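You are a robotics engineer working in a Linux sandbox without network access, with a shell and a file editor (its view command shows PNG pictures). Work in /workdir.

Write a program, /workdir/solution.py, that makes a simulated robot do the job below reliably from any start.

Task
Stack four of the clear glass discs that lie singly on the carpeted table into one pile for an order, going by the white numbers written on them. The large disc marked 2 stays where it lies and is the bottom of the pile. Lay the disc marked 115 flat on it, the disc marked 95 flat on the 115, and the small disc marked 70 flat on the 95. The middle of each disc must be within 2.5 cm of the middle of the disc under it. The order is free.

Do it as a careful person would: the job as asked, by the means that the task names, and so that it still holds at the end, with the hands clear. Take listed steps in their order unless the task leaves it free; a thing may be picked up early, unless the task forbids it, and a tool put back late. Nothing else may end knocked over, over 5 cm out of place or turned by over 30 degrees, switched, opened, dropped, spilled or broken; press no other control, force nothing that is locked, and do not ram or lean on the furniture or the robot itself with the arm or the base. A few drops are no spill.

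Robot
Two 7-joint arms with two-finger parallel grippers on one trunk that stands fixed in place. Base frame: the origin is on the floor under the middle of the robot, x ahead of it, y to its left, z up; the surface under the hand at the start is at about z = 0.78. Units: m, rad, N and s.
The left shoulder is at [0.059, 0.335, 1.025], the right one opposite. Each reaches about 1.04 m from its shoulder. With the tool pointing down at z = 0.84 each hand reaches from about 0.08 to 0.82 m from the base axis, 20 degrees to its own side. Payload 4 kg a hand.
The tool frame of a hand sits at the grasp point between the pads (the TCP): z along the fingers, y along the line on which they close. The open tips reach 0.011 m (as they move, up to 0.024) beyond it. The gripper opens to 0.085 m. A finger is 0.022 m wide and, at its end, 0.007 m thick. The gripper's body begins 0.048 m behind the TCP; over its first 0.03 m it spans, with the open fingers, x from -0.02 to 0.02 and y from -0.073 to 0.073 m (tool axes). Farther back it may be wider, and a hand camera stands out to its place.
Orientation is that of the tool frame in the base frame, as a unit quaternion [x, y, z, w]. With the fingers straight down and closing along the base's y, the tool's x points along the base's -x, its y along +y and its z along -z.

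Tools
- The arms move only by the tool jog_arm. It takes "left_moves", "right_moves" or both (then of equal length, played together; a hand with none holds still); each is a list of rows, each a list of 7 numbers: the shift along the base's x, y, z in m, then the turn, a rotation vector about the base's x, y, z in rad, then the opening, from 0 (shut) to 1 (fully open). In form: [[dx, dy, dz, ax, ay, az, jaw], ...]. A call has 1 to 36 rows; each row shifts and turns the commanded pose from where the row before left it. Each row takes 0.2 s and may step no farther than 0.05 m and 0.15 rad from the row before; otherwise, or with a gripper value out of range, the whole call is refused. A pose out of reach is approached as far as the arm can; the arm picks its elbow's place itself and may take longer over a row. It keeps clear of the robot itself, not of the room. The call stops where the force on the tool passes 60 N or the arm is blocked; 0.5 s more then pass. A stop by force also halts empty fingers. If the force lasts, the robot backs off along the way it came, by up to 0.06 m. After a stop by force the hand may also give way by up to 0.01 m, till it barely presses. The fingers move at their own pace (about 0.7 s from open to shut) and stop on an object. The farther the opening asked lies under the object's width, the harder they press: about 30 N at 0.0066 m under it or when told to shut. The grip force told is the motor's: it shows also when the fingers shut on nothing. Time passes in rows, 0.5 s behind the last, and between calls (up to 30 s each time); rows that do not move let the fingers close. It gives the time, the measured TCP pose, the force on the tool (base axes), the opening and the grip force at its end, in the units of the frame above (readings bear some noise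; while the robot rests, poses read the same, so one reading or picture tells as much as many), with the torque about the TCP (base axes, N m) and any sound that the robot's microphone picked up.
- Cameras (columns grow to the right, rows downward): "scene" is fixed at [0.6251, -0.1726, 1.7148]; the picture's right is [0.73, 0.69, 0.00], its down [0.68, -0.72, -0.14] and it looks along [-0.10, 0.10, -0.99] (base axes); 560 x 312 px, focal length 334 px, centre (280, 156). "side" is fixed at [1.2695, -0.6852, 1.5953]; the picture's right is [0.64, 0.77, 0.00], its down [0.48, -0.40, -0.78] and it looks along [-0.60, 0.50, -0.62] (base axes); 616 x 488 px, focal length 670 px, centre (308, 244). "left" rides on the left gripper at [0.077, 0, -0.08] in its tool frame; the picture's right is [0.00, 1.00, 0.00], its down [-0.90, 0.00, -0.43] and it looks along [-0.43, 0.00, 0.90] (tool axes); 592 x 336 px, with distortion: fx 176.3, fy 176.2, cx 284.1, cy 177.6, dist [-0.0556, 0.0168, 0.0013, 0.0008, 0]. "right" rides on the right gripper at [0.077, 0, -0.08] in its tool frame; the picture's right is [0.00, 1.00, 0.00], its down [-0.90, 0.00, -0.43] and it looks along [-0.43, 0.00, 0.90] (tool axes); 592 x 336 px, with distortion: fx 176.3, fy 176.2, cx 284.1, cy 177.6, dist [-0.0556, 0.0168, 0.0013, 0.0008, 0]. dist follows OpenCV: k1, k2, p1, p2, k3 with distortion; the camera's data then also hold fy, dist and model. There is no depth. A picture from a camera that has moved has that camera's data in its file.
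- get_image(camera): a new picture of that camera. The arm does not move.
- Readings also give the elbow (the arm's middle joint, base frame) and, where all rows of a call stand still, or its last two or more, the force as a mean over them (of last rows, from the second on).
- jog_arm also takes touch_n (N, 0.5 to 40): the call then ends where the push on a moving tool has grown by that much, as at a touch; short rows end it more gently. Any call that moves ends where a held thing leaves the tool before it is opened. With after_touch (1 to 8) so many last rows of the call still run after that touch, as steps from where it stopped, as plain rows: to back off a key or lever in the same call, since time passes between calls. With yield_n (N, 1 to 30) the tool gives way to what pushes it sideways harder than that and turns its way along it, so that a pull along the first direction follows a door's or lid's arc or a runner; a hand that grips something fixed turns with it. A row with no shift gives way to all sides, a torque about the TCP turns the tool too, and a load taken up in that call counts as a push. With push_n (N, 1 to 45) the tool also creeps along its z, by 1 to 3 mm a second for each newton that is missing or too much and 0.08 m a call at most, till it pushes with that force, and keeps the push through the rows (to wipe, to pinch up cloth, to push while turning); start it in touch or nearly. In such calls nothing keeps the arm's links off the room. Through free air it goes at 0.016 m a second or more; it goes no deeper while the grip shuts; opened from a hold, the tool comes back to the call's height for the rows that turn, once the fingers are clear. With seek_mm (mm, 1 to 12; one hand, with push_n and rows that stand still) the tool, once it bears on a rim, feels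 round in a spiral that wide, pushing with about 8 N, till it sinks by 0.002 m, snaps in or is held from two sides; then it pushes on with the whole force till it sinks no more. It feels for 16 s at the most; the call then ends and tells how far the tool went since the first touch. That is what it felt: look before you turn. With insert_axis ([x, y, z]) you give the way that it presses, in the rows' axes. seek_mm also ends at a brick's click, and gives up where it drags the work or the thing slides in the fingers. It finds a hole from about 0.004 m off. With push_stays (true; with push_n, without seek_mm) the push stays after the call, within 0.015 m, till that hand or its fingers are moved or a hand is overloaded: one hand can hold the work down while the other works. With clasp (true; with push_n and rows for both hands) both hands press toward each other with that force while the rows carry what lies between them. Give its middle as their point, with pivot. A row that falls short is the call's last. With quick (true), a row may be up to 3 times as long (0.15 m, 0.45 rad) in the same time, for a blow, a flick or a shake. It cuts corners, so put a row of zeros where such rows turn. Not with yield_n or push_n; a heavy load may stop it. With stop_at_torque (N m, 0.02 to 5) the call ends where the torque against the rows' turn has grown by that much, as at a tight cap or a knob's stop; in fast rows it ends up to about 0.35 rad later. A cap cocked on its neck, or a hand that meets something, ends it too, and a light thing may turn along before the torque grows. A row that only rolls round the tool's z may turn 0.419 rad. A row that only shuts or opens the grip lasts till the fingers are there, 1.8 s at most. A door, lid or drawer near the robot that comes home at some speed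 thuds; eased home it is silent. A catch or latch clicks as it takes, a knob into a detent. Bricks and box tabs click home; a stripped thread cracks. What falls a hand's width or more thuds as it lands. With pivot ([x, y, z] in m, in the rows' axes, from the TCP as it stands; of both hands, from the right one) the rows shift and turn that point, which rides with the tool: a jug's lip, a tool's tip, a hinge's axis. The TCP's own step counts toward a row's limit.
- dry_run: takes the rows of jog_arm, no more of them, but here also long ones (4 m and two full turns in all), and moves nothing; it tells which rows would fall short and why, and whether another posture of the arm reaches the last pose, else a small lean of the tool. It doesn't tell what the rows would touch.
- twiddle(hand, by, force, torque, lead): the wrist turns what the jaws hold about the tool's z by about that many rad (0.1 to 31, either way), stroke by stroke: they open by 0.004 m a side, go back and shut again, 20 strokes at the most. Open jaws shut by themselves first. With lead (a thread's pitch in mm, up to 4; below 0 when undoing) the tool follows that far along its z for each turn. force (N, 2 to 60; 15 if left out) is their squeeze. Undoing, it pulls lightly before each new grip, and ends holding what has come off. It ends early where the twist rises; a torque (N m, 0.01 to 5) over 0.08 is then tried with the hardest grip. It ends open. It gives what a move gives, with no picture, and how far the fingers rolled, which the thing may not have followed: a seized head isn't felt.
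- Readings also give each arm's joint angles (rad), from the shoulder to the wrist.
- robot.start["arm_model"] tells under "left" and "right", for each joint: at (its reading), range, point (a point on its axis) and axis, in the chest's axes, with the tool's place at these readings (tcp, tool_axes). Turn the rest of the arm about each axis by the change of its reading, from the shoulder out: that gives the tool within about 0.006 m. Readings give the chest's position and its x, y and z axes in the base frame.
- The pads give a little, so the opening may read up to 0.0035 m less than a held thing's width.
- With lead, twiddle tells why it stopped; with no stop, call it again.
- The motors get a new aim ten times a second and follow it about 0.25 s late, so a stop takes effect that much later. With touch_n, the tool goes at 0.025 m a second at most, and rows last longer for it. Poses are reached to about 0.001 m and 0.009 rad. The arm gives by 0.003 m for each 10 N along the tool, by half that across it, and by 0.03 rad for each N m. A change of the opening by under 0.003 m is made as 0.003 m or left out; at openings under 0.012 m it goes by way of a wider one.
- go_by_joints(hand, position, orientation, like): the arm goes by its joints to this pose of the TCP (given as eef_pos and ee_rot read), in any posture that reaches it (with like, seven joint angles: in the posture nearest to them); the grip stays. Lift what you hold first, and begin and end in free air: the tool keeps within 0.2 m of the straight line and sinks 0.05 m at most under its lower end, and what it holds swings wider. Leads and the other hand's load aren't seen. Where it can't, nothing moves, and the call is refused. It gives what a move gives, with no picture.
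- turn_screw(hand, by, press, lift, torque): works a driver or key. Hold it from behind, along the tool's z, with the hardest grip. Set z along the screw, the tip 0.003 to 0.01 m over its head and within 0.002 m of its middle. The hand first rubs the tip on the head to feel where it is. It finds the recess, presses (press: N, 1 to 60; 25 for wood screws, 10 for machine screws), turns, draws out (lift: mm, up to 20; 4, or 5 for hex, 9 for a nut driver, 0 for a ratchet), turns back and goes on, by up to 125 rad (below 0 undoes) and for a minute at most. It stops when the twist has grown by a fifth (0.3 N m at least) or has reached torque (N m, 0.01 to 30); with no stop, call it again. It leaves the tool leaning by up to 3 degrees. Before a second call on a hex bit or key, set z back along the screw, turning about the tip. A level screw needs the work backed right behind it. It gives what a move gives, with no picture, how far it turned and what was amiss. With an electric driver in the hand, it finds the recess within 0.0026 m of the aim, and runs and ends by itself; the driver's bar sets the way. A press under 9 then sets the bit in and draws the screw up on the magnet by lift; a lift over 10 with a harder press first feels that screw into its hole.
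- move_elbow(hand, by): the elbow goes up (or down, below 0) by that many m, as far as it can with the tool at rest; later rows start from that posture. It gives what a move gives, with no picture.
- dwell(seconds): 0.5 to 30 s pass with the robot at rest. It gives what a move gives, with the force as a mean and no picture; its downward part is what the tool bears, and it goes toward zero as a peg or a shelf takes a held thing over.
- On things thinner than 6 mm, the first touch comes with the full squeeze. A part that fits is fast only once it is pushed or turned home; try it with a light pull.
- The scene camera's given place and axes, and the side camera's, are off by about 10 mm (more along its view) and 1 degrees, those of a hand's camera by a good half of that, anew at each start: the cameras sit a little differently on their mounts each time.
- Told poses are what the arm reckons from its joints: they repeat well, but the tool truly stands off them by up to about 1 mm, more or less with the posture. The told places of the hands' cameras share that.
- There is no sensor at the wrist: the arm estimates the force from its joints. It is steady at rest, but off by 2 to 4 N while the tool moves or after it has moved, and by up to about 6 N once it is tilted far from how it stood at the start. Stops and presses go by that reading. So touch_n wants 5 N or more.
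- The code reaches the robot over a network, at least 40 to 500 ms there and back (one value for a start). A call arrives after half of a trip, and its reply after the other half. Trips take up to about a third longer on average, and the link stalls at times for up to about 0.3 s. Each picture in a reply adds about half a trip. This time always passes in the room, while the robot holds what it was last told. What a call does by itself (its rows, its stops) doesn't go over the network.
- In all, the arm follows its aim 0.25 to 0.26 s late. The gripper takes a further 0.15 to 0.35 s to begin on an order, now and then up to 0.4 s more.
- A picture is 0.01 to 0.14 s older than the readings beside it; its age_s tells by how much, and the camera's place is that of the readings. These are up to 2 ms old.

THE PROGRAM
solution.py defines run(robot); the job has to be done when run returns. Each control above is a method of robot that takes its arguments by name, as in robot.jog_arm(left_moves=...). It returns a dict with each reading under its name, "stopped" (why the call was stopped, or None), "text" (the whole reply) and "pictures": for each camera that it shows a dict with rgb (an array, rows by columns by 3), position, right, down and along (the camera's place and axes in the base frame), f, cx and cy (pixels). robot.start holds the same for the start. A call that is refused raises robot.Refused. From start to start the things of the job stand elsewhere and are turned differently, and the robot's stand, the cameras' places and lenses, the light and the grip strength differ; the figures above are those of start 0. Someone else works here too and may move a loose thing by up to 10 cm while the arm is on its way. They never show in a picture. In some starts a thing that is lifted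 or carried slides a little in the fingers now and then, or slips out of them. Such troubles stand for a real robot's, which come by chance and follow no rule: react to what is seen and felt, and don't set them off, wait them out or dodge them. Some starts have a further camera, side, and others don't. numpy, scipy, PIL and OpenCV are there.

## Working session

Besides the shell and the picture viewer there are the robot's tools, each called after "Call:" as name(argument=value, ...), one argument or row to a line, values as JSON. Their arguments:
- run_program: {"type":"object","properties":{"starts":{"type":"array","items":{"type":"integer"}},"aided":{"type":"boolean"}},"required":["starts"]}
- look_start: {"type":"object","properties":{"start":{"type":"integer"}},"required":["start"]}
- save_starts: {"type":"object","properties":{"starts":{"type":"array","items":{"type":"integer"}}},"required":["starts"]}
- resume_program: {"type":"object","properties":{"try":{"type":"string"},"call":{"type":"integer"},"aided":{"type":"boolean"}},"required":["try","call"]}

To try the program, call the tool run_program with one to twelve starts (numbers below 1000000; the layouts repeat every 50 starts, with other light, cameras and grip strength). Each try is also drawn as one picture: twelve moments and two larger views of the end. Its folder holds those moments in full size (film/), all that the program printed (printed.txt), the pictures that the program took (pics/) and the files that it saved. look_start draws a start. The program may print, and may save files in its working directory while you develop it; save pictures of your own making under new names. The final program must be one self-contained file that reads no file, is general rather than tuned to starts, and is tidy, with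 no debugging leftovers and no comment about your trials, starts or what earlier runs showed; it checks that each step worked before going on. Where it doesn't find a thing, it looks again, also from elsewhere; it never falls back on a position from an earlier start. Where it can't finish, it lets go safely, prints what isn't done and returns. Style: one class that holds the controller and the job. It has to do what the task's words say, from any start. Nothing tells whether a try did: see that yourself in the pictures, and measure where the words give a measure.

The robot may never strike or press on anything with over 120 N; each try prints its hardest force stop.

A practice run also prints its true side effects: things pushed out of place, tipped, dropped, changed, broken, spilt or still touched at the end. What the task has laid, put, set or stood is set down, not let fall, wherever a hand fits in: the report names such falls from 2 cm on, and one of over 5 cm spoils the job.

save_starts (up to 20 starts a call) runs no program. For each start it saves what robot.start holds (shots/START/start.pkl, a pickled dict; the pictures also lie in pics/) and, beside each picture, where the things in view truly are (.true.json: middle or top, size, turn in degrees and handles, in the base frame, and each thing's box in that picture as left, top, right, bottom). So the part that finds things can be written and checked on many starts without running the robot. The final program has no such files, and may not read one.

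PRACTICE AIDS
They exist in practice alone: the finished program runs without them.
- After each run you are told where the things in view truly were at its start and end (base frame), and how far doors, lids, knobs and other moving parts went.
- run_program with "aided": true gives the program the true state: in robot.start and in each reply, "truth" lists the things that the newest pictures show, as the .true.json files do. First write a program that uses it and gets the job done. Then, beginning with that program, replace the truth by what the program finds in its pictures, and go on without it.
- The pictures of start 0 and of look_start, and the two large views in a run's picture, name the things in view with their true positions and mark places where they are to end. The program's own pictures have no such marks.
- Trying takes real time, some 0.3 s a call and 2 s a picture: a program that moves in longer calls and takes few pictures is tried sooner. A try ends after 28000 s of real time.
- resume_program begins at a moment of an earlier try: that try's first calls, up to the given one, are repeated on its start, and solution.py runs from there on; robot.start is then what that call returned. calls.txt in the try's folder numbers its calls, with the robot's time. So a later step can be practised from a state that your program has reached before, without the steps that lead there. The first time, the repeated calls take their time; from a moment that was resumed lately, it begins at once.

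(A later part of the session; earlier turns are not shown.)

```bash
cd /workdir && awk '/^\[255.9\] CARRY/,/^\[291/' runs/009_start0/log.txt | cut -c1-230; echo; awk '/^\[170.7\] FELT/,/^\[209/' runs/009_start0/log.txt | cut -c1-230
```

```text
[255.9] CARRY 95 [0.6642 0.0923] {'left': array([0.0109, 0.0618, 0.0243]), 'right': array([-0.0109, -0.0618,  0.0243])}
[258.9]   mv l d[ 16.9 124.1 -36.3] p[0.6753 0.1543 0.8703] F[ 1.3 -1.8  0. ] o0.0341 r d[132.7 338.9 -69.8] p[0.6536 0.0309 0.87  ] F[-0.1  1.  -1.2] o0.0343  
[258.9] travel True [0.222, 0.935, -0.052, 0.946, -0.03, 1.255, -1.639] [0.532, 1.086, 0.037, 0.62, -0.082, 1.405, -2.251]
[260.3]   mv l d[ -0.2  -0.2 -43. ] p[0.6746 0.1542 0.827 ] F[ 2.1 -1.8 -0.4] o0.0341 r d[ -0.3  -0.5 -42.7] p[0.6524 0.0299 0.8266] F[-1.7  1.4  0.8] o0.0343  
[261.7]   mv l d[  0.5  -0.1 -14.7] p[0.6752 0.154  0.8119] F[ 1.3 -2.7 -0.8] o0.0341 r d[  0.9   0.5 -14.3] p[0.6527 0.0304 0.8122] F[ 0.5  1.  -2.3] o0.0343  
[263.3]   mv l d[-0. -0. -1.] p[0.6756 0.1548 0.8112] F[ 1.  -2.8  0.1] o0.0341 r d[-0. -0. -1.] p[0.6535 0.0302 0.8115] F[ 1.2  0.4 -1.2] o0.0343  
[264.1]   mv l d[-0. -0. -1.] p[0.6756 0.1546 0.8098] F[ 0.5 -2.  -1. ] o0.0341 r d[-0. -0. -1.] p[0.6533 0.0301 0.8107] F[ 1.3 -0.1 -0.5] o0.0343  
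[265.0]   mv l d[-0. -0. -1.] p[0.6757 0.1546 0.8086] F[ 1.2 -1.7 -0.5] o0.0341 r d[-0. -0. -1.] p[0.6531 0.0302 0.8095] F[ 0.3 -0.6 -0.6] o0.0343  
[265.8]   mv l d[-0. -0. -1.] p[0.6757 0.1549 0.8076] F[ 1.8 -0.6 -1.6] o0.0341 r d[-0. -0. -1.] p[0.6531 0.0302 0.8093] F[ 0.3 -0.6 -0.6] o0.0343  
[266.6]   mv l d[-0. -0. -1.] p[0.6756 0.1547 0.8067] F[ 0.2 -0.6 -0.6] o0.0341 r d[-0. -0. -1.] p[0.6532 0.0303 0.8074] F[-0.4  0.1 -0.2] o0.0343  
[267.5]   mv l d[-0. -0. -1.] p[0.6755 0.1547 0.8065] F[ 0.2 -0.3 -0.6] o0.0341 r d[-0. -0. -1.] p[0.6532 0.0304 0.8063] F[-1.1  0.9 -0.2] o0.0343  
[268.3]   mv l d[-0. -0. -1.] p[0.6758 0.1546 0.8047] F[ 0.7  0.5 -0.5] o0.0341 r d[-0. -0. -1.] p[0.6532 0.0304 0.8062] F[-1.1  1.  -0.2] o0.0343  
[269.1]   mv l d[-0. -0. -1.] p[0.6758 0.1546 0.8044] F[ 0.9  0.5 -0.2] o0.0341 r d[-0. -0. -1.] p[0.653  0.0301 0.8052] F[-1.   1.5 -0.2] o0.0343  
[269.9]   mv l d[-0. -0. -1.] p[0.6756 0.1546 0.8043] F[0.4 0.4 2. ] o0.0341 r d[-0. -0. -1.] p[0.6532 0.0303 0.8041] F[-0.2  2.  -0.2] o0.0343  
[270.9]   mv l d[-0. -0. -1.] p[0.6756 0.1546 0.8043] F[-0.2  0.5  3.8] o0.0341 r d[-0. -0. -1.] p[0.6533 0.0305 0.8037] F[0.  2.1 1.8] o0.0343  
[271.7]   mv r d[-0. -0. -1.] p[0.6534 0.0304 0.8036] F[0.  2.  3.5] o0.0343  
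[272.6]   mv r d[-0. -0. -1.] p[0.6535 0.0305 0.8036] F[-0.9  2.3  4.6] o0.0348  
[272.6] FELT True [np.float64(0.0), np.float64(-0.8)]
[273.4]   mv l d[0.  0.  3.2] p[0.6753 0.1547 0.8046] F[ 1.1 -0.1 -0.2] o0.0341 r d[0.  0.  3.2] p[0.6534 0.0304 0.8036] F[-0.2  3.   1.4] o0.0343  
[274.2]   mv l d[0.  0.  0.5] p[0.6758 0.1545 0.8052] F[ 1.1 -0.1 -0.3] o0.0341 r d[0.  0.  0.5] p[0.6532 0.0301 0.8044] F[ 1.1  1.9 -0.3] o0.0343  
[275.1]   mv r d[0.  0.  0.5] p[0.6535 0.0306 0.8048] F[ 1.1  1.9 -0.3] o0.0343  
[275.9]   mv l d[0.  0.  0.5] p[0.676  0.1547 0.8064] F[ 0.4  0.6 -0.5] o0.0341  
[276.9]   mv l d[-0.6 -3.3 -0. ] p[0.6751 0.1517 0.8063] F[ 3.  -1.  -0.9] o0.0341 r d[0.6 3.3 0. ] p[0.6546 0.0336 0.805 ] F[-0.7  1.1  0.7] o0.0343  
[277.8]   mv l d[-0.2 -1.  -0. ] p[0.6751 0.1504 0.806 ] F[ 2.5 -1.  -0.6] o0.0341 r d[0.2 1.  0. ] p[0.6534 0.0342 0.8045] F[-1.4 -0.3 -0.3] o0.0343  
[278.6]   mv l d[-0.2 -1.  -0. ] p[0.675  0.1491 0.8059] F[ 0.5  0.1 -0.3] o0.0341 r d[0.2 1.  0. ] p[0.6546 0.0349 0.8048] F[-1.  -0.8  0.4] o0.0343  
[279.4]   mv l d[-0.2 -1.  -0. ] p[0.6741 0.1487 0.8057] F[ 0.8 -0.5 -0.8] o0.0341 r d[0.2 1.  0. ] p[0.6542 0.0364 0.8049] F[ 0.  -0.8 -0.1] o0.0343  
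[280.2]   mv l d[-0.2 -1.  -0. ] p[0.6744 0.1475 0.8061] F[ 1.3 -0.7 -0.9] o0.0341 r d[0.2 1.  0. ] p[0.6554 0.0371 0.8051] F[-0.5 -1.1  0.1] o0.0343  
[281.1]   mv l d[-0.2 -1.  -0. ] p[0.6747 0.1474 0.8062] F[ 1.8  1.3 -0.8] o0.0341 r d[0.2 1.  0. ] p[0.6555 0.0374 0.8048] F[-0.7 -3.1  0.5] o0.0343  
[281.9]   mv l d[-0.2 -1.  -0. ] p[0.6746 0.1473 0.8062] F[ 2.2  2.  -0.5] o0.0341 r d[0.2 1.  0. ] p[0.6554 0.0374 0.8048] F[-0.6 -4.1  0.8] o0.0343  
[282.8]   mv l d[-0.2 -1.  -0. ] p[0.6747 0.1474 0.8062] F[ 2.2  3.5 -0.5] o0.0341 r d[0.2 1.  0. ] p[0.6557 0.0376 0.8048] F[-1.9 -4.8  0.9] o0.0343  
[283.6]   mv l d[-0.2 -1.  -0. ] p[0.6745 0.1475 0.8062] F[ 2.9  4.2 -0.5] o0.0341 r d[0.2 1.  0. ] p[0.6559 0.0375 0.8051] F[-1.8 -5.8  1.9] o0.0343  
[284.4]   mv l d[-0.2 -1.  -0. ] p[0.6746 0.1474 0.8062] F[ 2.   5.  -0.2] o0.0341 r d[0.2 1.  0. ] p[0.656  0.0375 0.8051] F[-2.1 -6.2  2. ] o0.0343  
[285.3]   mv l d[-0.2 -1.  -0. ] p[0.6745 0.1474 0.8063] F[ 2.4  5.8 -0.6] o0.0341 r d[0.2 1.  0. ] p[0.6562 0.0376 0.8051] F[-2.8 -7.9  2.6] o0.0348  
[287.5]   mv l d[0. 0. 0.] p[0.6738 0.1396 0.8091] F[1.8 0.  0.9] o0.0279 r d[0. 0. 0.] p[0.6562 0.0433 0.8048] F[-0.5  0.3 -1.1] o0.0275  
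[287.5] SPAN -17.8
[288.6] HELD False {'name': 'seamed glass disc', 'centre': [0.666, 0.1, 0.782], 'size': [0.095, 0.095, 0.005], 'yaw': 64.0, 'tilt': 0, 'foot_top_z': [0.78, 0.785]} drop [0.5307 0.0003]
[288.6] SPAN -17.8
[290.8]   mv l d[ 2.3 12.8  0. ] p[0.6753 0.1501 0.8093] F[ 0.7 -3.3  2.4] o0.0279 r d[ -2.3 -12.8  -0. ] p[0.6544 0.0305 0.8054] F[-0.6  0.7  0.4] o0.0275  
[292.1]   mv l d[ 0.  0. 15.] p[0.675  0.1538 0.8216] F[ 2.4 -2.2 -2. ] o0.0341 r d[ 0.  0. 15.] p[0.6541 0.0304 0.8197] F[ 0.2  1.  -0.1] o0.0337  
[293.4]   mv l d[ 0.   0.  48.4] p[0.6751 0.1539 0.8696] F[-0.8  0.1 -2.1] o0.0341 r d[ 0.   0.  50.3] p[0.6542 0.0307 0.8711] F[-1.1  0.5 -0.3] o0.0337  
[295.3]   mv l d[-155.1  156.1   70.4] p[0.5193 0.3104 0.9398] F[ 1.1 -3.5 -1.6] o0.0341 r d[103.2 -41.4  33.8] p[ 0.7573 -0.0104  0.9045] F[ 1.2  0.4 -0.2] o0.0337  
[295.3] travel True [0.049, 0.454, 0.012, 1.627, -0.003, 1.058, -1.602] [0.447, 0.991, 0.024, 0.77, 0.007, 1.03, -2.004]
[296.4] RIM 70 view 34 n 1 [ 0.7988 -0.057   0.7835] hit 0.99 cov 1.00 err [0.8 1.  1.5] others [0.65, 0.41, 0.36, 0.36, 0.35] 0.2
[300.2]   mv l d[  11.3 -371.6  -35.1] p[ 0.5314 -0.0612  0.906 ] F[ 0.9 -0.7 -2.2] o0.0341 r d[-237.1 -299.8   35.3] p[ 0.521  -0.3098  0.9395] F[ 0.1  1.1 -1. ] o0.0337  
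[300.2] travel True [0.677, 0.834, -0.033, 1.037, 0.028, 1.271, -2.283] [0.038, 0.457, -0.005, 1.625, 0.003, 1.056, -1.614]
[301.3] RIM 2 view 35 n 1 [ 0.5302 -0.      0.7836] hit 1.00 cov 1.00 err [ 0.2 -0.   1.6] others [0.33] 0.0
[301.3] RIM 115 view 35 n 1 [0.5305 0.0002 0.7893] hit 1.00 cov 1.00 err [0.5 0.2 2.3] others [0.95, 0.38] 0.1
[303.8]   mv l d[129.5  92.3  -0.1] p[0.6601 0.0293 0.9058] F[ 2.1  0.7 -1.6] o0.0341 r d[-1.1 -0.2  0.6] p[ 0.5193 -0.3114  0.9397] F[-0.1  1.6  0.5] o0.0337  
[303.8] travel True [0.459, 0.984, -0.014, 0.723, 0.014, 1.403, -2.04] [0.035, 0.461, -0.005, 1.618, 0.002, 1.072, -1.609]
[305.0] RIM 95 view 36 n 1 [0.6669 0.1101 0.7842] hit 1.00 cov 1.00 err [0.9 0.1 2.2] others [0.44, 0.42, 0.38] 0.1
[305.0] CARRY 95 [0.6669 0.1101] {'left': array([0.0215, 0.059 , 0.0243]), 'right': array([-0.0215, -0.059 ,  0.0243])}
[308.7]   mv l d[ 28.2 139.8 -35.4] p[0.6878 0.1695 0.8702] F[ 1.8 -3.  -0.8] o0.0341 r d[126.1 362.4 -69.7] p[0.6449 0.0514 0.8712] F[ 1.6 -1.2 -0.9] o0.0337  
[308.7] travel True [0.18, 0.976, -0.108, 0.866, 0.03, 1.311, -1.47] [0.583, 1.079, 0.08, 0.63, -0.105, 1.386, -2.452]
[310.7]   mv l d[  0.5  -0.4 -42.9] p[0.6891 0.1703 0.8269] F[ 1.7 -3.8  0.1] o0.0341 r d[  0.5  -0.3 -43.9] p[0.6455 0.0512 0.826 ] F[-0.5  2.8  2.4] o0.0337  
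[312.2]   mv l d[ -0.8  -1.2 -14.6] p[0.6873 0.1688 0.8115] F[ 2.7 -1.1  1.1] o0.0341 r d[ -0.1  -0.1 -13.7] p[0.6458 0.0512 0.8119] F[-0.4  1.5 -0.2] o0.0337  
[313.1]   mv l d[-0. -0. -1.] p[0.6875 0.1689 0.812 ] F[ 2.7 -1.   1. ] o0.0341 r d[-0. -0. -1.] p[0.6458 0.0514 0.8114] F[-0.4  1.5  0.2] o0.0337  
[313.9]   mv l d[-0. -0. -1.] p[0.6876 0.1689 0.8109] F[ 2.  -0.3  0.8] o0.0341 r d[-0. -0. -1.] p[0.6457 0.0511 0.8101] F[-1.   1.7  0.1] o0.0337  
[314.7]   mv l d[-0. -0. -1.] p[0.6877 0.1686 0.8096] F[ 2.2 -1.   0.5] o0.0341 r d[-0. -0. -1.] p[0.6457 0.051  0.8091] F[-1.1  0.9  1. ] o0.0337  
[315.6]   mv l d[-0. -0. -1.] p[0.6877 0.1688 0.8081] F[ 1.8 -1.4  0.3] o0.0341 r d[-0. -0. -1.] p[0.646  0.0509 0.8078] F[-0.7  1.2  1. ] o0.0337  
[316.4]   mv l d[-0. -0. -1.] p[0.6879 0.1689 0.8069] F[ 1.2 -1.8  0.1] o0.0341 r d[-0. -0. -1.] p[0.6459 0.0509 0.8078] F[-0.7  1.1  1. ] o0.0337  
[317.2]   mv l d[-0. -0. -1.] p[0.6879 0.1687 0.8062] F[ 1.2 -2.1  0.1] o0.0341 r d[-0. -0. -1.] p[0.6456 0.0509 0.8067] F[-0.6  0.9  1.2] o0.0337  
[318.0]   mv l d[-0. -0. -1.] p[0.688  0.1686 0.8051] F[ 1.6 -1.9 -0.7] o0.0341 r d[-0. -0. -1.] p[0.6458 0.051  0.8054] F[-1.2  1.2  0.5] o0.0337  
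[318.9]   mv l d[-0. -0. -1.] p[0.688  0.1687 0.8044] F[ 2.7 -2.2 -0.5] o0.0341 r d[-0. -0. -1.] p[0.6457 0.051  0.8044] F[-1.   1.6  0.3] o0.0337  
[319.7]   mv l d[-0. -0. -1.] p[0.6881 0.1687 0.8043] F[ 1.9 -1.9  1. ] o0.0341 r d[-0. -0. -1.] p[0.6457 0.0512 0.8037] F[-0.4  1.8  0.6] o0.0337  
[320.5]   mv l d[-0. -0. -1.] p[0.6881 0.1687 0.8043] F[ 1.3 -1.8  2.6] o0.0341 r d[-0. -0. -1.] p[0.6458 0.0511 0.8036] F[-0.5  1.6  1.8] o0.0337  
[321.4]   mv r d[-0. -0. -1.] p[0.6458 0.0511 0.8036] F[-0.8  1.4  3.5] o0.0337  
[321.4] FELT True [np.float64(-0.0), np.float64(-0.8)]
[322.3]   mv l d[0.  0.  3.2] p[0.6881 0.1689 0.805 ] F[ 3.3 -1.9 -1.2] o0.0341 r d[0.  0.  3.2] p[0.6456 0.051  0.8041] F[-0.8  1.7  0. ] o0.0337  
[323.2]   mv l d[0.  0.  0.5] p[0.688  0.1689 0.8063] F[ 1.9 -1.5 -0.9] o0.0341 r d[0.  0.  0.5] p[0.646  0.0509 0.8046] F[-0.8  1.6 -0.1] o0.0337  
[324.2]   mv l d[-1.  -2.7 -0. ] p[0.6873 0.1663 0.8058] F[ 2.6 -1.3 -1.4] o0.0341 r d[1.  2.7 0. ] p[0.6471 0.0539 0.8052] F[-1.3  1.2  0.3] o0.0337  
[325.0]   mv l d[-0.3 -0.9 -0. ] p[0.6865 0.1655 0.8057] F[ 2.   0.  -1.8] o0.0341 r d[0.3 0.9 0. ] p[0.6469 0.0552 0.8052] F[-0.6  1.8  0.5] o0.0337  
[325.9]   mv l d[-0.3 -0.9 -0. ] p[0.6865 0.1641 0.8059] F[ 2.5 -0.2 -0.9] o0.0341 r d[0.3 0.9 0. ] p[0.647  0.0552 0.8048] F[0.  1.7 0.1] o0.0337  
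[326.7]   mv l d[-0.3 -0.9 -0. ] p[0.6858 0.1637 0.8057] F[ 1.6  0.2 -0.5] o0.0341 r d[0.3 0.9 0. ] p[0.6477 0.0558 0.8045] F[ 0.6  0.8 -0.3] o0.0337  
[327.5]   mv l d[-0.3 -0.9 -0. ] p[0.6854 0.1629 0.8056] F[ 2.3 -0.8 -2.1] o0.0341 r d[0.3 0.9 0. ] p[0.6476 0.0572 0.8047] F[ 1.1  0.3 -0.6] o0.0337  
[328.3]   mv l d[-0.3 -0.9 -0. ] p[0.6862 0.1627 0.8066] F[ 3.8  1.4 -1. ] o0.0343 r d[0.3 0.9 0. ] p[0.6483 0.0573 0.8047] F[-0.4 -0.4 -0.6] o0.0341  
[329.1]   mv l d[-0.3 -0.9 -0. ] p[0.6862 0.1624 0.8067] F[ 4.4  2.5 -0.3] o0.0343 r d[0.3 0.9 0. ] p[0.6482 0.0574 0.8048] F[-0.7 -1.8 -0.5] o0.0337  
[330.0]   mv l d[-0.3 -0.9 -0. ] p[0.6862 0.1624 0.8067] F[ 4.5  2.6 -0.3] o0.0343 r d[0.3 0.9 0. ] p[0.6483 0.0575 0.8048] F[-2.  -3.8  0.1] o0.0341  
[330.8]   mv l d[-0.3 -0.9 -0. ] p[0.6862 0.1625 0.8067] F[ 5.4  3.6 -0.8] o0.0343 r d[0.3 0.9 0. ] p[0.6485 0.0576 0.8047] F[-2.6 -5.1  0.1] o0.0341  
[331.6]   mv l d[-0.3 -0.9 -0. ] p[0.6862 0.1624 0.8067] F[ 5.6  4.7 -0.5] o0.0343 r d[0.3 0.9 0. ] p[0.6485 0.0577 0.8047] F[-3.  -5.4  0.2] o0.0341  
[332.5]   mv l d[-0.3 -0.9 -0. ] p[0.6863 0.1624 0.8067] F[ 6.4  5.2 -0.9] o0.0343 r d[0.3 0.9 0. ] p[0.6488 0.058  0.8049] F[-3.6 -7.   0.5] o0.0341  
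[334.7]   mv l d[0. 0. 0.] p[0.685  0.1559 0.809 ] F[2.2 0.8 0.9] o0.0275 r d[0. 0. 0.] p[0.6495 0.0629 0.8067] F[-3.2 -2.3  2.1] o0.0284  
[334.7] SPAN -16.1
[335.8] HELD False {'name': 'seamed glass disc', 'centre': [0.67, 0.115, 0.782], 'size': [0.095, 0.095, 0.005], 'yaw': 62.0, 'tilt': 0, 'foot_top_z': [0.78, 0.785]} drop [0.5305 0.0002]
[335.8] SPAN -16.2
[338.1]   mv l d[ 4.6 12.1  0. ] p[0.688  0.1652 0.8091] F[ 0.  -4.3  4. ] o0.0275 r d[ -4.6 -12.1  -0. ] p[0.6449 0.0512 0.8047] F[1.1 0.2 0.1] o0.0279  
[339.4]   mv l d[ 0.  0. 15.] p[0.6885 0.1695 0.8217] F[ 2.  -1.6 -2. ] o0.0337 r d[ 0.  0. 15.] p[0.6446 0.0509 0.8198] F[ 0.1 -0.2 -0.5] o0.0341  
[340.6]   mv l d[ 0.   0.  48.3] p[0.6888 0.169  0.8697] F[ 1.8 -0.4 -2.4] o0.0337 r d[ 0.   0.  50.2] p[0.645  0.0508 0.8705] F[ 0.7  0.4 -0.3] o0.0341  
[343.2]   mv l d[-168.8  141.    70.3] p[0.5214 0.3101 0.9398] F[ 1.3 -2.2 -1.4] o0.0337 r d[112.5 -61.2  34.4] p[ 0.7573 -0.0111  0.9043] F[-1.3 -0.3 -0.7] o0.0341  
[343.2] travel True [0.014, 0.461, -0.04, 1.618, 0.021, 1.061, -1.628] [0.449, 0.998, 0.033, 0.754, -0.002, 1.047, -2.007]
[344.3] RIM 70 view 38 n 1 [ 0.7988 -0.0566  0.7834] hit 0.99 cov 1.00 err [0.8 1.4 1.4] others [0.61, 0.5, 0.38, 0.32, 0.31] 0.2
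[346.8]   mv l d[-1.3 -0.1  0.2] p[0.5201 0.3098 0.9396] F[ 1.8 -1.6 -0.7] o0.0337 r d[-227.1   73.1    0.8] p[0.5302 0.063  0.9051] F[ 0.2  0.3 -0.8] o0.0341  
[346.8] travel True [0.014, 0.457, -0.04, 1.623, 0.021, 1.058, -1.63] [0.703, 0.834, 0.017, 1.035, -0.01, 1.271, -2.26]
[347.9] RIM 2 view 39 n 1 [0.5305 0.0007 0.7833] hit 1.00 cov 1.00 err [0.5 0.7 1.3] others [0.44] 0.1
[347.9] RIM 115 view 39 n 1 [0.5308 0.0009 0.7891] hit 1.00 cov 1.00 err [0.8 0.9 2.1] others [0.46, 0.39] 0.1
[351.6]   mv l d[ 147.  -262.3  -34.5] p[0.6668 0.0495 0.9061] F[-0.2 -2.2 -2.6] o0.0337 r d[ -10.7 -372.7   35.4] p[ 0.5201 -0.3085  0.9398] F[ 0.9  0.8 -0.1] o0.0341  
[351.6] travel True [0.429, 1.016, 0.0, 0.653, -0.003, 1.48, -2.011] [0.079, 0.456, 0.051, 1.625, -0.026, 1.061, -1.585]
[352.8] RIM 95 view 40 n 1 [0.6724 0.1232 0.7843] hit 1.00 cov 1.00 err [0.4 0.2 2.3] others [0.56, 0.54, 0.4] 0.1
[352.8] CARRY 95 [0.6724 0.1232] {'left': array([0.0215, 0.059 , 0.0243]), 'right': array([-0.0215, -0.059 ,  0.0243])}
[356.9]   mv l d[ 27.1 132.8 -35.9] p[0.6941 0.1805 0.8688] F[ 0.3 -1.2 -1.2] o0.0337 r d[130.8 372.6 -69.8] p[0.6508 0.063  0.8716] F[ 0.7  2.1 -0.7] o0.0341  
[356.9] travel True [0.155, 0.986, -0.131, 0.848, 0.052, 1.316, -1.454] [0.593, 1.138, 0.115, 0.496, -0.143, 1.468, -2.459]
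[358.8]   mv l d[ -0.3   1.7 -41.5] p[0.693  0.1831 0.8277] F[ 0.9 -0.9 -4.3] o0.0337 r d[  0.1   1.2 -44.3] p[0.6505 0.064  0.8258] F[ 0.6  2.1 -0.3] o0.0341  
[361.0]   mv l d[  0.8  -0.9 -15.4] p[0.6941 0.182  0.813 ] F[ 1.9 -0.6 -0.9] o0.0337 r d[  0.4   0.2 -13.5] p[0.6509 0.0642 0.8117] F[-1.7  2.   0.7] o0.0341  
[361.8]   mv l d[-0. -0. -1.] p[0.6943 0.1821 0.812 ] F[ 1.8 -0.6 -1.2] o0.0337 r d[-0. -0. -1.] p[0.6506 0.0643 0.8112] F[-1.5  0.6  0.4] o0.0341  
[362.7]   mv l d[-0. -0. -1.] p[0.6942 0.1822 0.8108] F[ 1.8 -1.1 -1.5] o0.0337 r d[-0. -0. -1.] p[0.6505 0.0643 0.811 ] F[-1.4  0.5  0.5] o0.0341  
[363.5]   mv l d[-0. -0. -1.] p[0.694  0.1822 0.8098] F[ 1.9 -0.6 -1.3] o0.0337 r d[-0. -0. -1.] p[0.6508 0.0648 0.809 ] F[-1.1  0.4  0.1] o0.0341  
[364.3]   mv l d[-0. -0. -1.] p[0.6942 0.1821 0.8087] F[ 1.6 -0.9 -1.3] o0.0337 r d[-0. -0. -1.] p[0.6508 0.0645 0.8083] F[-0.7  0.4  0.2] o0.0341  
[365.1]   mv l d[-0. -0. -1.] p[0.6941 0.1821 0.8075] F[ 1.8 -1.2 -1.3] o0.0337 r d[-0. -0. -1.] p[0.6507 0.0645 0.807 ] F[-1.5  0.7 -0.2] o0.0341  
[366.0]   mv l d[-0. -0. -1.] p[0.6941 0.1821 0.8074] F[ 1.9 -1.1 -1.4] o0.0337 r d[-0. -0. -1.] p[0.6508 0.0645 0.8068] F[-2.   1.1 -0.3] o0.0341  
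[366.8]   mv l d[-0. -0. -1.] p[0.6939 0.1824 0.8056] F[ 2.1 -1.3 -1.2] o0.0337 r d[-0. -0. -1.] p[0.6503 0.0643 0.8057] F[-2.   1.3  0.2] o0.0341  
[367.6]   mv l d[-0. -0. -1.] p[0.6939 0.1822 0.8046] F[ 2.3 -1.7 -0.9] o0.0337 r d[-0. -0. -1.] p[0.651  0.0644 0.8048] F[-1.1 -0.2  0.2] o0.0341  
< truncated lines 111-233 >
...oot_top_z': [0.789, 0.801]} drop [0.5309 0.001 ]
[495.9] SPAN -2.4
[496.9]   mv l d[-0. -0. -1.] p[0.5503 0.0538 0.8199] F[ 3.1  7.9 -2. ] o0.0288 r d[-0. -0. -1.] p[ 0.5113 -0.0526  0.8175] F[-3.4 -6.8 -0.7] o0.0284  
[497.7]   mv l d[-0. -0. -1.] p[0.5508 0.0539 0.8185] F[ 4.   8.1 -1.7] o0.0288 r d[-0. -0. -1.] p[ 0.5115 -0.0524  0.8168] F[-3.4 -7.  -0.3] o0.0284  
[498.5]   mv l d[-0. -0. -1.] p[0.5506 0.054  0.8181] F[ 4.4  8.8 -1.8] o0.0288 r d[-0. -0. -1.] p[ 0.5115 -0.0522  0.8155] F[-1.8 -7.2  0. ] o0.0284  
[499.4]   mv l d[-0. -0. -1.] p[0.5503 0.0539 0.8165] F[ 5.2  8.3 -0.6] o0.0288 r d[-0. -0. -1.] p[ 0.5117 -0.0524  0.8148] F[-2.7 -7.8  1.1] o0.0284  
[500.2]   mv l d[-0. -0. -1.] p[0.5504 0.0541 0.8165] F[ 4.6  8.  -0.5] o0.0288 r d[-0. -0. -1.] p[ 0.5118 -0.0524  0.8147] F[-2.8 -7.8  1.8] o0.0284  
[501.0]   mv l d[-0. -0. -1.] p[0.5504 0.054  0.8165] F[4.9 8.6 1.1] o0.0288 r d[-0. -0. -1.] p[ 0.5117 -0.0524  0.8146] F[-2.3 -7.3  2.9] o0.0288  
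[501.9]   mv l d[-0. -0. -1.] p[0.5505 0.0539 0.8164] F[4.6 8.9 2.3] o0.0288  
[501.9] FELT True [np.float64(11.7), np.float64(9.8)]
[502.7]   mv l d[0. 0. 2.] p[0.5505 0.0538 0.8164] F[5.  8.6 1.3] o0.0288 r d[0. 0. 2.] p[ 0.5118 -0.0526  0.8147] F[-2.9 -8.   1.8] o0.0284  
[504.7]   mv l d[ 4.4 12.2  0. ] p[0.5513 0.0594 0.8156] F[-0.6 -1.2 -1.2] o0.0288 r d[ -4.4 -12.2  -0. ] p[ 0.5091 -0.0593  0.816 ] F[ 0.7  0.2 -1.6] o0.0284  
[505.9]   mv l d[ 0.  0. 15.] p[0.5514 0.0592 0.8312] F[ 1.6 -1.7 -2.3] o0.0337 r d[ 0.  0. 15.] p[ 0.5085 -0.0591  0.8319] F[-1.7 -0.2 -1.5] o0.0343  
[507.0]   mv l d[ 0.   0.  38.8] p[0.5514 0.0591 0.8702] F[ 0.5 -0.5 -0.2] o0.0337 r d[ 0.   0.  38.1] p[ 0.5093 -0.0596  0.8697] F[ 0.8  0.7 -0.6] o0.0343  
[509.7]   mv l d[ -20.7 -120.3   34.8] p[ 0.5309 -0.0602  0.9049] F[ 0.5 -0.2 -2.2] o0.0337 r d[  10.7 -250.4   70.3] p[ 0.5198 -0.3093  0.9397] F[-1.5  0.   0.2] o0.0343  
[509.7] travel True [0.658, 0.836, -0.07, 1.038, 0.051, 1.269, -2.283] [0.112, 0.459, 0.099, 1.62, -0.049, 1.07, -1.567]
[510.9] RIM 2 view 50 n 1 [ 0.5303 -0.      0.7837] hit 1.00 cov 1.00 err [ 0.3 -0.   1.7] others [0.3] 0.1
[510.9] RIM 115 view 50 n 1 [0.5306 0.0001 0.7894] hit 1.00 cov 1.00 err [0.6 0.1 2.4] others [0.43, 0.31] 0.1
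[510.9] RIM 95 view 50 n 1 [ 0.531  -0.0005  0.794 ] hit 1.00 cov 1.00 err [-0.   0.5  2. ] others [0.38, 0.32, 0.31] 0.1
[514.7]   mv l d[-10.2 370.8  34.8] p[0.5214 0.3082 0.9405] F[ 1.5 -1.2 -1.9] o0.0337 r d[237.7 298.8 -34.7] p[ 0.7575 -0.012   0.9052] F[-1.6  0.1  0. ] o0.0343  
[514.7] travel True [0.017, 0.459, -0.035, 1.616, 0.014, 1.063, -1.62] [0.482, 0.988, 0.134, 0.78, -0.103, 1.028, -1.963]
[515.9] RIM 70 view 51 n 1 [ 0.7987 -0.0568  0.7833] hit 0.99 cov 1.00 err [0.7 1.2 1.3] others [0.64, 0.39, 0.36, 0.4, 0.29] 0.2
[515.9] SLIDE 70 [ 0.7987 -0.0568] [ 0.6874 -0.06  ]
[518.3]   mv l d[-1.2  1.9 -0.3] p[0.5197 0.3121 0.9401] F[ 3.9 -1.8 -2.6] o0.0337 r d[ 23.1 -36.6 -34.7] p[ 0.7807 -0.0471  0.8706] F[-0.4 -0.3 -0.8] o0.0  
[518.3] travel True [0.021, 0.457, -0.028, 1.623, 0.019, 1.061, -1.63] [0.405, 1.108, 0.122, 0.607, -0.119, 1.15, -1.906]
[519.7]   mv r d[ -0.2  -1.6 -37.9] p[ 0.7801 -0.048   0.833 ] F[-1.   0.5 -0.6] o0.0  
[521.1]   mv r d[  0.4  -0.7 -15.3] p[ 0.7806 -0.0489  0.8168] F[0.1 0.2 1.1] o0.0  
[522.0]   mv r d[-0. -0. -1.] p[ 0.7806 -0.0488  0.816 ] F[0.5 0.3 1.5] o0.0  
[522.8]   mv r d[-0. -0. -1.] p[ 0.7805 -0.049   0.8147] F[-0.1  0.1  1.9] o0.0  
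[523.6]   mv r d[-0. -0. -1.] p[ 0.7804 -0.0489  0.8138] F[0.4 0.5 1.5] o0.0  
[524.5]   mv r d[-0. -0. -1.] p[ 0.7802 -0.049   0.8126] F[0.3 0.4 0.7] o0.0  
[525.3]   mv r d[-0. -0. -1.] p[ 0.7802 -0.049   0.8124] F[0.3 0.4 0.8] o0.0  
[526.1]   mv r d[-0. -0. -1.] p[ 0.7804 -0.049   0.8107] F[-0.3  0.1 -0.2] o0.0  
[527.0]   mv r d[-0. -0. -1.] p[ 0.7806 -0.0489  0.8099] F[-0.2  0.3 -0.5] o0.0  
[527.9]   mv r d[-0. -0. -1.] p[ 0.7806 -0.0489  0.8099] F[-0.6  0.1  0.6] o0.0  
[528.8]   mv r d[-0. -0. -1.] p[ 0.7806 -0.0489  0.8099] F[-0.9  0.   2. ] o0.0  
[528.8] FELT True [np.float64(3.2)]
[530.2]   mv r d[-18.6  -0.5  -1. ] p[ 0.7638 -0.0499  0.8098] F[0.7 0.4 3.5] o0.0  
[531.6]   mv r d[-18.6  -0.5  -0.1] p[ 0.7451 -0.0503  0.81  ] F[1.6 2.4 1.8] o0.0  
[533.1]   mv r d[-18.6  -0.5   0.2] p[ 0.7251 -0.05    0.8098] F[ 0.1 -0.5  2.7] o0.0  
[534.5]   mv r d[-18.6  -0.5  -0.2] p[ 0.7083 -0.0506  0.8098] F[2.2 0.5 3.3] o0.0  
[535.9]   mv r d[-18.6  -0.5   0. ] p[ 0.6882 -0.0506  0.81  ] F[1.2 0.6 3.9] o0.0  
[537.4]   mv r d[-18.6  -0.5   0.2] p[ 0.6711 -0.0513  0.8097] F[1.5 0.3 2.2] o0.0  
[538.6]   mv r d[ 0.  0. 15.] p[ 0.6701 -0.0515  0.8231] F[-0.8 -0.7  0.2] o0.0  
[539.8]   mv r d[ 0.   0.  46.9] p[ 0.67   -0.052   0.8694] F[ 0.1  2.  -1.2] o0.0  
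[541.5]   mv l d[ 0.1 -2.4  0. ] p[0.5194 0.3091 0.9397] F[ 2.4 -1.8 -1.9] o0.0337 r d[-139.7  114.    35.6] p[0.5302 0.0621 0.9057] F[1.3 0.3 1.2] o0.0341  
[541.5] travel True [0.026, 0.457, -0.03, 1.625, 0.021, 1.059, -1.63] [0.742, 0.829, 0.106, 1.044, -0.079, 1.267, -2.222]
[542.6] RIM 2 view 52 n 1 [0.5307 0.0008 0.7835] hit 1.00 cov 1.00 err [0.7 0.8 1.5] others [0.32] 0.1
[542.6] RIM 115 view 52 n 1 [0.5309 0.001  0.7894] hit 1.00 cov 1.00 err [0.9 1.  2.4] others [0.37, 0.32] 0.1
[542.6] RIM 95 view 52 n 1 [0.5314 0.0004 0.7939] hit 1.00 cov 1.00 err [0.4 1.4 1.9] others [0.6, 0.43, 0.39] 0.2
[544.7]   mv l d[0.6 0.7 0.4] p[0.5201 0.3096 0.94  ] F[ 2.8 -0.2 -2.9] o0.0337 r d[145.  -65.5   1.6] p[ 0.6763 -0.0036  0.9064] F[ 0.8 -0.9 -1. ] o0.0341  
[544.7] travel True [0.019, 0.463, -0.031, 1.614, 0.014, 1.07, -1.621] [0.525, 0.997, 0.119, 0.698, -0.096, 1.347, -2.018]
[545.9] RIM 70 view 53 n 1 [ 0.6921 -0.0594  0.7842] hit 0.99 cov 1.00 err [0.1 0.6 2.2] others [0.64, 0.54, 0.35, 0.33, 0.32] 0.2
[545.9] CARRY 70 [ 0.6921 -0.0594] {'right': array([-0.    , -0.    ,  0.0109])}
[548.0]   mv l d[0.  0.3 0.2] p[0.5207 0.3106 0.9399] F[ 3.1  0.  -2.3] o0.0337 r d[ 16.6 -56.3 -36.4] p[ 0.6918 -0.0598  0.8699] F[-0.6  0.7  0.3] o0.0847  
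[548.0] travel True [0.012, 0.459, -0.031, 1.62, 0.007, 1.061, -1.62] [0.429, 1.096, 0.115, 0.592, -0.106, 1.456, -1.932]
[549.5]   mv r d[  0.3   0.4 -56. ] p[ 0.6931 -0.0593  0.8142] F[-0.3 -0.9 -0.3] o0.0847  
[551.1]   mv r d[ -1.   -0.1 -15.3] p[ 0.6919 -0.059   0.7985] F[0.4 1.4 0.6] o0.0847  
[551.9]   mv r d[-0. -0. -1.] p[ 0.6918 -0.059   0.7978] F[1.3 1.2 1.1] o0.0847  
[552.8]   mv r d[-0. -0. -1.] p[ 0.6917 -0.0593  0.7968] F[1.6 1.7 1.3] o0.0847  
[553.6]   mv r d[-0. -0. -1.] p[ 0.6916 -0.0593  0.7956] F[1.3 1.5 1. ] o0.0847  
[554.4]   mv r d[-0. -0. -1.] p[ 0.6919 -0.0593  0.7945] F[1.2 1.1 0.2] o0.0847  
[555.3]   mv r d[-0. -0. -1.] p[ 0.6917 -0.0594  0.7934] F[1.5 0.6 0.8] o0.0847  
[556.1]   mv r d[-0. -0. -1.] p[ 0.6919 -0.0593  0.7929] F[2.1 0.1 0.8] o0.0847  
[556.9]   mv r d[-0. -0. -1.] p[ 0.6917 -0.0592  0.7916] F[2.1 0.  0.7] o0.0847  
[557.7]   mv r d[-0. -0. -1.] p[ 0.6917 -0.0592  0.7914] F[2.1 0.  0.7] o0.0847  
[558.6]   mv r d[-0. -0. -1.] p[ 0.692  -0.0594  0.7908] F[ 1.8 -1.   2.1] o0.0851  
[559.4]   mv r d[-0. -0. -1.] p[ 0.6921 -0.0594  0.7907] F[ 1.5 -1.1  4. ] o0.0851  
[559.4] FELT True [np.float64(-0.3)]
[560.2]   mv r d[0. 0. 8.] p[ 0.6921 -0.0593  0.7969] F[ 1.2  0.1 -2.8] o0.0847  
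[562.7]   mv r d[0. 0. 0.] p[ 0.6919 -0.0594  0.7967] F[ 1.   0.2 -1.7] o0.07  
[564.7]   mv r d[ 0.  0. 27.] p[ 0.6922 -0.0589  0.8244] F[-0.4 -0.5 -1.2] o0.07  
[566.5]   mv r d[-40.2  14.8   0. ] p[ 0.6515 -0.0443  0.8246] F[-0.8 -0.5 -1.6] o0.07  
[568.4]   mv r d[-40.   14.9   0. ] p[ 0.6112 -0.0297  0.8239] F[0.2 1.  0.2] o0.07  
[570.4]   mv r d[-39.9  15.    0. ] p[ 0.5717 -0.0139  0.8244] F[ 0.   0.6 -2.2] o0.07  
[572.2]   mv r d[-40.3  14.3   0. ] p[0.5314 0.0001 0.8249] F[ 0.2  0.1 -0.6] o0.07  
[573.4]   mv r d[-0.   0.3 -7. ] p[0.5311 0.0006 0.8171] F[ 0.6 -1.2 -1. ] o0.07  
[574.5] HELD True {'name': 'seamed glass disc', 'centre': [0.531, 0.0, 0.803], 'size': [0.07, 0.07, 0.005], 'yaw': 1.0, 'tilt': 0, 'foot_top_z': [0.801, 0.806]} drop [0.5314 0.0004]
[575.6]   mv r d[-0. -0. -1.] p[0.531  0.0007 0.8158] F[ 0.1 -0.3 -2.4] o0.07  
[576.4]   mv r d[-0. -0. -1.] p[0.5309 0.0007 0.8158] F[ 0.2 -0.3 -2.4] o0.07  
[577.2]   mv r d[-0. -0. -1.] p[0.531  0.0007 0.8144] F[ 0.6  0.5 -1.8] o0.07  
[578.1]   mv r d[-0. -0. -1.] p[0.531  0.0007 0.813 ] F[ 1.8  0.4 -1.1] o0.07  
[578.9]   mv r d[-0. -0. -1.] p[0.5309 0.0007 0.812 ] F[ 1.4 -0.1 -0.4] o0.07  
[579.7]   mv r d[-0. -0. -1.] p[0.5308 0.0007 0.8119] F[ 1.4 -0.1 -0.4] o0.07  
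[580.5]   mv r d[-0. -0. -1.] p[0.5309 0.0008 0.8117] F[ 1.2 -0.5  2. ] o0.07  
[581.4]   mv r d[-0. -0. -1.] p[0.5309 0.0008 0.8117] F[ 0.8 -0.7  4. ] o0.07  
[581.4] FELT True [np.float64(15.1)]
[582.2]   mv r d[0. 0. 2.] p[0.531  0.0009 0.8118] F[ 1.6 -0.2  0.9] o0.07  
[584.4]   mv r d[0. 0. 0.] p[0.531  0.0009 0.8118] F[ 1.4 -0.2  0.1] o0.0851  
[585.7]   mv r d[ 0.  0. 15.] p[0.5308 0.0005 0.8266] F[ 0.8 -0.3 -0.8] o0.0851  
[586.9]   mv r d[ 0.   0.  43.4] p[0.5314 0.0006 0.8702] F[ 0.2  0.9 -0.5] o0.0851  
[589.5]   mv l d[  10.1 -371.9  -34.9] p[ 0.53   -0.061   0.9052] F[ 3.4  0.2 -0.3] o0.0337 r d[ -11.4 -310.6   69.8] p[ 0.52   -0.3106  0.9399] F[ 0.2  0.3 -1.2] o0.0343  
[589.5] travel True [0.679, 0.838, -0.037, 1.03, 0.033, 1.279, -2.281] [0.14, 0.454, 0.148, 1.628, -0.075, 1.063, -1.541]
[590.6] RIM 2 view 55 n 1 [0.5305 0.0001 0.7838] hit 1.00 cov 1.00 err [0.5 0.1 1.8] others [0.31] 0.0
[590.6] RIM 115 view 55 n 1 [0.5307 0.0003 0.7895] hit 1.00 cov 1.00 err [0.7 0.3 2.5] others [0.35, 0.35] 0.1
[590.6] RIM 95 view 55 n 1 [ 0.5312 -0.0002  0.7943] hit 1.00 cov 1.00 err [0.2 0.8 2.3] others [0.46, 0.37, 0.31] 0.1
[590.6] RIM 70 view 55 n 1 [0.531  0.     0.7991] hit 1.00 cov 1.00 err [0.  0.  2.1] others [0.58, 0.4, 0.39, 0.35] 0.2
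[593.9]   mv l d[ -9.4 371.2  34.6] p[0.5211 0.3103 0.9405] F[ 0.2 -1.4 -0.2] o0.0337 r d[-0.1  0.4  0.5] p[ 0.52   -0.3109  0.9406] F[ 0.9  0.3 -1.3] o0.0343  

[170.7] FELT True [np.float64(-0.1), np.float64(-0.7)]
[172.3]   mv l d[0.  0.  3.2] p[ 0.5774 -0.1395  0.8054] F[ 0.1 -0.9 -0.3] o0.0337 r d[0.  0.  3.2] p[ 0.5773 -0.2854  0.8038] F[-0.9  0.6  0.9] o0.0341  
[173.1]   mv r d[0.  0.  0.5] p[ 0.5775 -0.2855  0.8038] F[-0.7  0.7  0.6] o0.0341  
[174.0]   mv r d[0.  0.  0.5] p[ 0.5777 -0.2855  0.8046] F[-0.8  0.2  0.3] o0.0341  
[175.8]   mv l d[ 0.  -2.5 -0. ] p[ 0.578  -0.1421  0.8053] F[ 2.4 -0.2 -2. ] o0.0337 r d[-0.   2.5  0. ] p[ 0.5776 -0.2834  0.8047] F[-0.1  0.2 -0.3] o0.0341  
[176.6]   mv l d[-0. -1. -0.] p[ 0.5772 -0.1428  0.8055] F[ 3.  -0.5 -2.4] o0.0337 r d[0. 1. 0.] p[ 0.5777 -0.2819  0.8048] F[-0.7  0.7  0.4] o0.0341  
[177.4]   mv l d[ 0. -1. -0.] p[ 0.5779 -0.1436  0.8044] F[ 1.7 -0.7 -0.9] o0.0337 r d[-0.  1.  0.] p[ 0.5777 -0.2805  0.8048] F[-2.1  0.5  0.6] o0.0341  
[178.2]   mv l d[-0. -1.  0.] p[ 0.5778 -0.145   0.8053] F[ 1.8 -0.1 -1.8] o0.0337 r d[ 0.  1. -0.] p[ 0.5777 -0.2806  0.8048] F[-2.2  0.6  0.6] o0.0341  
[179.2]   mv l d[-0. -1. -0.] p[ 0.5781 -0.1456  0.8055] F[ 1.8  1.2 -0.6] o0.0341 r d[0. 1. 0.] p[ 0.5777 -0.2793  0.8048] F[-1.3 -1.   0.1] o0.0341  
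[180.1]   mv l d[-0. -1. -0.] p[ 0.578  -0.1458  0.8054] F[ 1.7  2.8 -0.7] o0.0341 r d[0. 1. 0.] p[ 0.5778 -0.2793  0.8048] F[-1.4 -3.   0. ] o0.0341  
[180.9]   mv l d[-0. -1. -0.] p[ 0.578  -0.1458  0.8054] F[ 2.1  3.6 -0.2] o0.0337 r d[0. 1. 0.] p[ 0.5776 -0.2792  0.8049] F[-0.6 -3.7 -0.1] o0.0341  
[181.7]   mv l d[-0. -1. -0.] p[ 0.5781 -0.1459  0.8054] F[1.4 4.6 0. ] o0.0341 r d[0. 1. 0.] p[ 0.5776 -0.2792  0.8049] F[-1.3 -4.6  0. ] o0.0341  
[182.6]   mv l d[-0. -1. -0.] p[ 0.5784 -0.146   0.8054] F[0.9 6.5 0.2] o0.0341 r d[0. 1. 0.] p[ 0.5779 -0.2792  0.8049] F[-0.9 -6.4 -0.3] o0.0341  
[183.4]   mv l d[-0. -1. -0.] p[ 0.5785 -0.1461  0.8054] F[1.  7.6 0.5] o0.0341 r d[0. 1. 0.] p[ 0.5779 -0.2792  0.8049] F[-0.4 -7.3 -0.1] o0.0341  
[184.2]   mv l d[-0. -1. -0.] p[ 0.5787 -0.1462  0.8054] F[0.1 9.7 1.2] o0.0341 r d[0. 1. 0.] p[ 0.5778 -0.2791  0.805 ] F[-0.5 -8.9  0. ] o0.0341  
[186.4]   mv l d[0. 0. 0.] p[ 0.5791 -0.1459  0.8051] F[0.5 9.9 1.8] o0.0284 r d[0. 0. 0.] p[ 0.5795 -0.2802  0.8053] F[  0.9 -10.6   2.3] o0.0288  
[186.4] SPAN -2.2
[188.1]   mv l d[ 0.  0. 17.] p[ 0.5781 -0.1453  0.8185] F[-0.7  6.8 -2.5] o0.0284 r d[ 0.  0. 17.] p[ 0.579  -0.2797  0.8211] F[ 2.1 -7.9 -1.7] o0.0288  
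[189.9]   mv l d[-9.6 42.5  0. ] p[ 0.5682 -0.103   0.8193] F[ 0.3  5.7 -2. ] o0.0284 r d[-9.6 42.5  0. ] p[ 0.5689 -0.2374  0.8213] F[ -0.6 -10.8  -1.6] o0.0288  
[191.7]   mv l d[-9.5 42.6  0. ] p[ 0.5585 -0.0606  0.8198] F[-0.6  8.3 -0.7] o0.0284 r d[-9.5 42.6  0. ] p[ 0.5593 -0.1949  0.8211] F[ 0.7 -9.8  0.7] o0.0288  
[193.6]   mv l d[-9.5 42.6  0. ] p[ 0.5488 -0.0176  0.8194] F[ 2.3  7.  -2.4] o0.0284 r d[-9.5 42.6  0. ] p[ 0.5497 -0.1518  0.8211] F[ 0.3 -9.1 -0.7] o0.0288  
[195.4]   mv l d[-9.4 42.4  0. ] p[0.5392 0.0251 0.82  ] F[-1.1  7.2 -1.5] o0.0284 r d[-9.4 42.4  0. ] p[ 0.5401 -0.1089  0.8209] F[ 0.6 -9.2 -1.1] o0.0288  
[197.2]   mv l d[-9.2 41.9  0. ] p[0.5297 0.067  0.82  ] F[ 0.3  6.8 -1.5] o0.0284 r d[-9.2 41.9  0. ] p[ 0.5309 -0.0675  0.8198] F[ 1.5 -7.9 -1.4] o0.0288  
[198.5]   mv l d[ 0.1  0.3 -7. ] p[0.5306 0.0672 0.8137] F[-0.1  8.1 -1.4] o0.0284 r d[ 0.1  0.3 -7. ] p[ 0.5313 -0.0668  0.8138] F[  3.4 -10.7  -1.4] o0.0288  
[199.6] HELD True {'name': 'raw glass disc', 'centre': [0.531, 0.0, 0.791], 'size': [0.115, 0.115, 0.005], 'yaw': -132.0, 'tilt': 0, 'foot_top_z': [0.788, 0.794]} drop [0.5304 0.    ]
[199.6] SPAN -2.5
[200.7]   mv l d[-0. -0. -1.] p[0.53   0.0673 0.8128] F[ 0.2  8.5 -1.8] o0.0284 r d[-0. -0. -1.] p[ 0.5314 -0.0668  0.8124] F[  2.2 -10.4  -0.8] o0.0288  
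[201.5]   mv l d[-0. -0. -1.] p[0.5301 0.067  0.8115] F[ 0.9  8.6 -2.6] o0.0284 r d[-0. -0. -1.] p[ 0.531  -0.0669  0.8113] F[  2.2 -10.3  -0.7] o0.0288  
[202.3]   mv l d[-0. -0. -1.] p[0.5303 0.0671 0.8109] F[ 0.8  8.  -2.3] o0.0288 r d[-0. -0. -1.] p[ 0.5317 -0.0669  0.8111] F[  2.1 -10.3  -1. ] o0.0288  
[203.1]   mv l d[-0. -0. -1.] p[0.5303 0.0669 0.8099] F[ 1.2  7.9 -2.1] o0.0288 r d[-0. -0. -1.] p[ 0.5315 -0.0669  0.8107] F[  2.5 -10.    0.9] o0.0288  
[204.0]   mv l d[-0. -0. -1.] p[0.5305 0.0672 0.8097] F[0.8 6.7 0.5] o0.0288 r d[-0. -0. -1.] p[ 0.5318 -0.0667  0.8106] F[  1.3 -10.8   3.2] o0.0288  
[204.8]   mv l d[-0. -0. -1.] p[0.5306 0.0672 0.8096] F[-0.1  8.5  2.5] o0.0288  
[205.6]   mv l d[-0. -0. -1.] p[0.5307 0.0672 0.8096] F[-0.6  8.9  4. ] o0.0288  
[205.6] FELT True [np.float64(4.7), np.float64(5.8)]
[206.4]   mv l d[0. 0. 2.] p[0.5305 0.0671 0.8097] F[1.  7.4 0.8] o0.0288 r d[0. 0. 2.] p[ 0.5315 -0.0668  0.8108] F[ 2.9 -9.3  0.2] o0.0288  
[208.5]   mv l d[-0.1 13.  -0. ] p[0.5302 0.0742 0.8099] F[ 1.9 -1.3 -0.4] o0.0279 r d[  0.1 -13.    0. ] p[ 0.53   -0.0737  0.8114] F[0.5 1.6 0.7] o0.0284  
[209.9]   mv l d[ 0.  0. 15.] p[0.5306 0.0737 0.8254] F[ 2.3 -0.4 -0.7] o0.0341 r d[ 0.  0. 15.] p[ 0.5298 -0.0735  0.827 ] F[-0.5  1.8 -1. ] o0.0343  
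```

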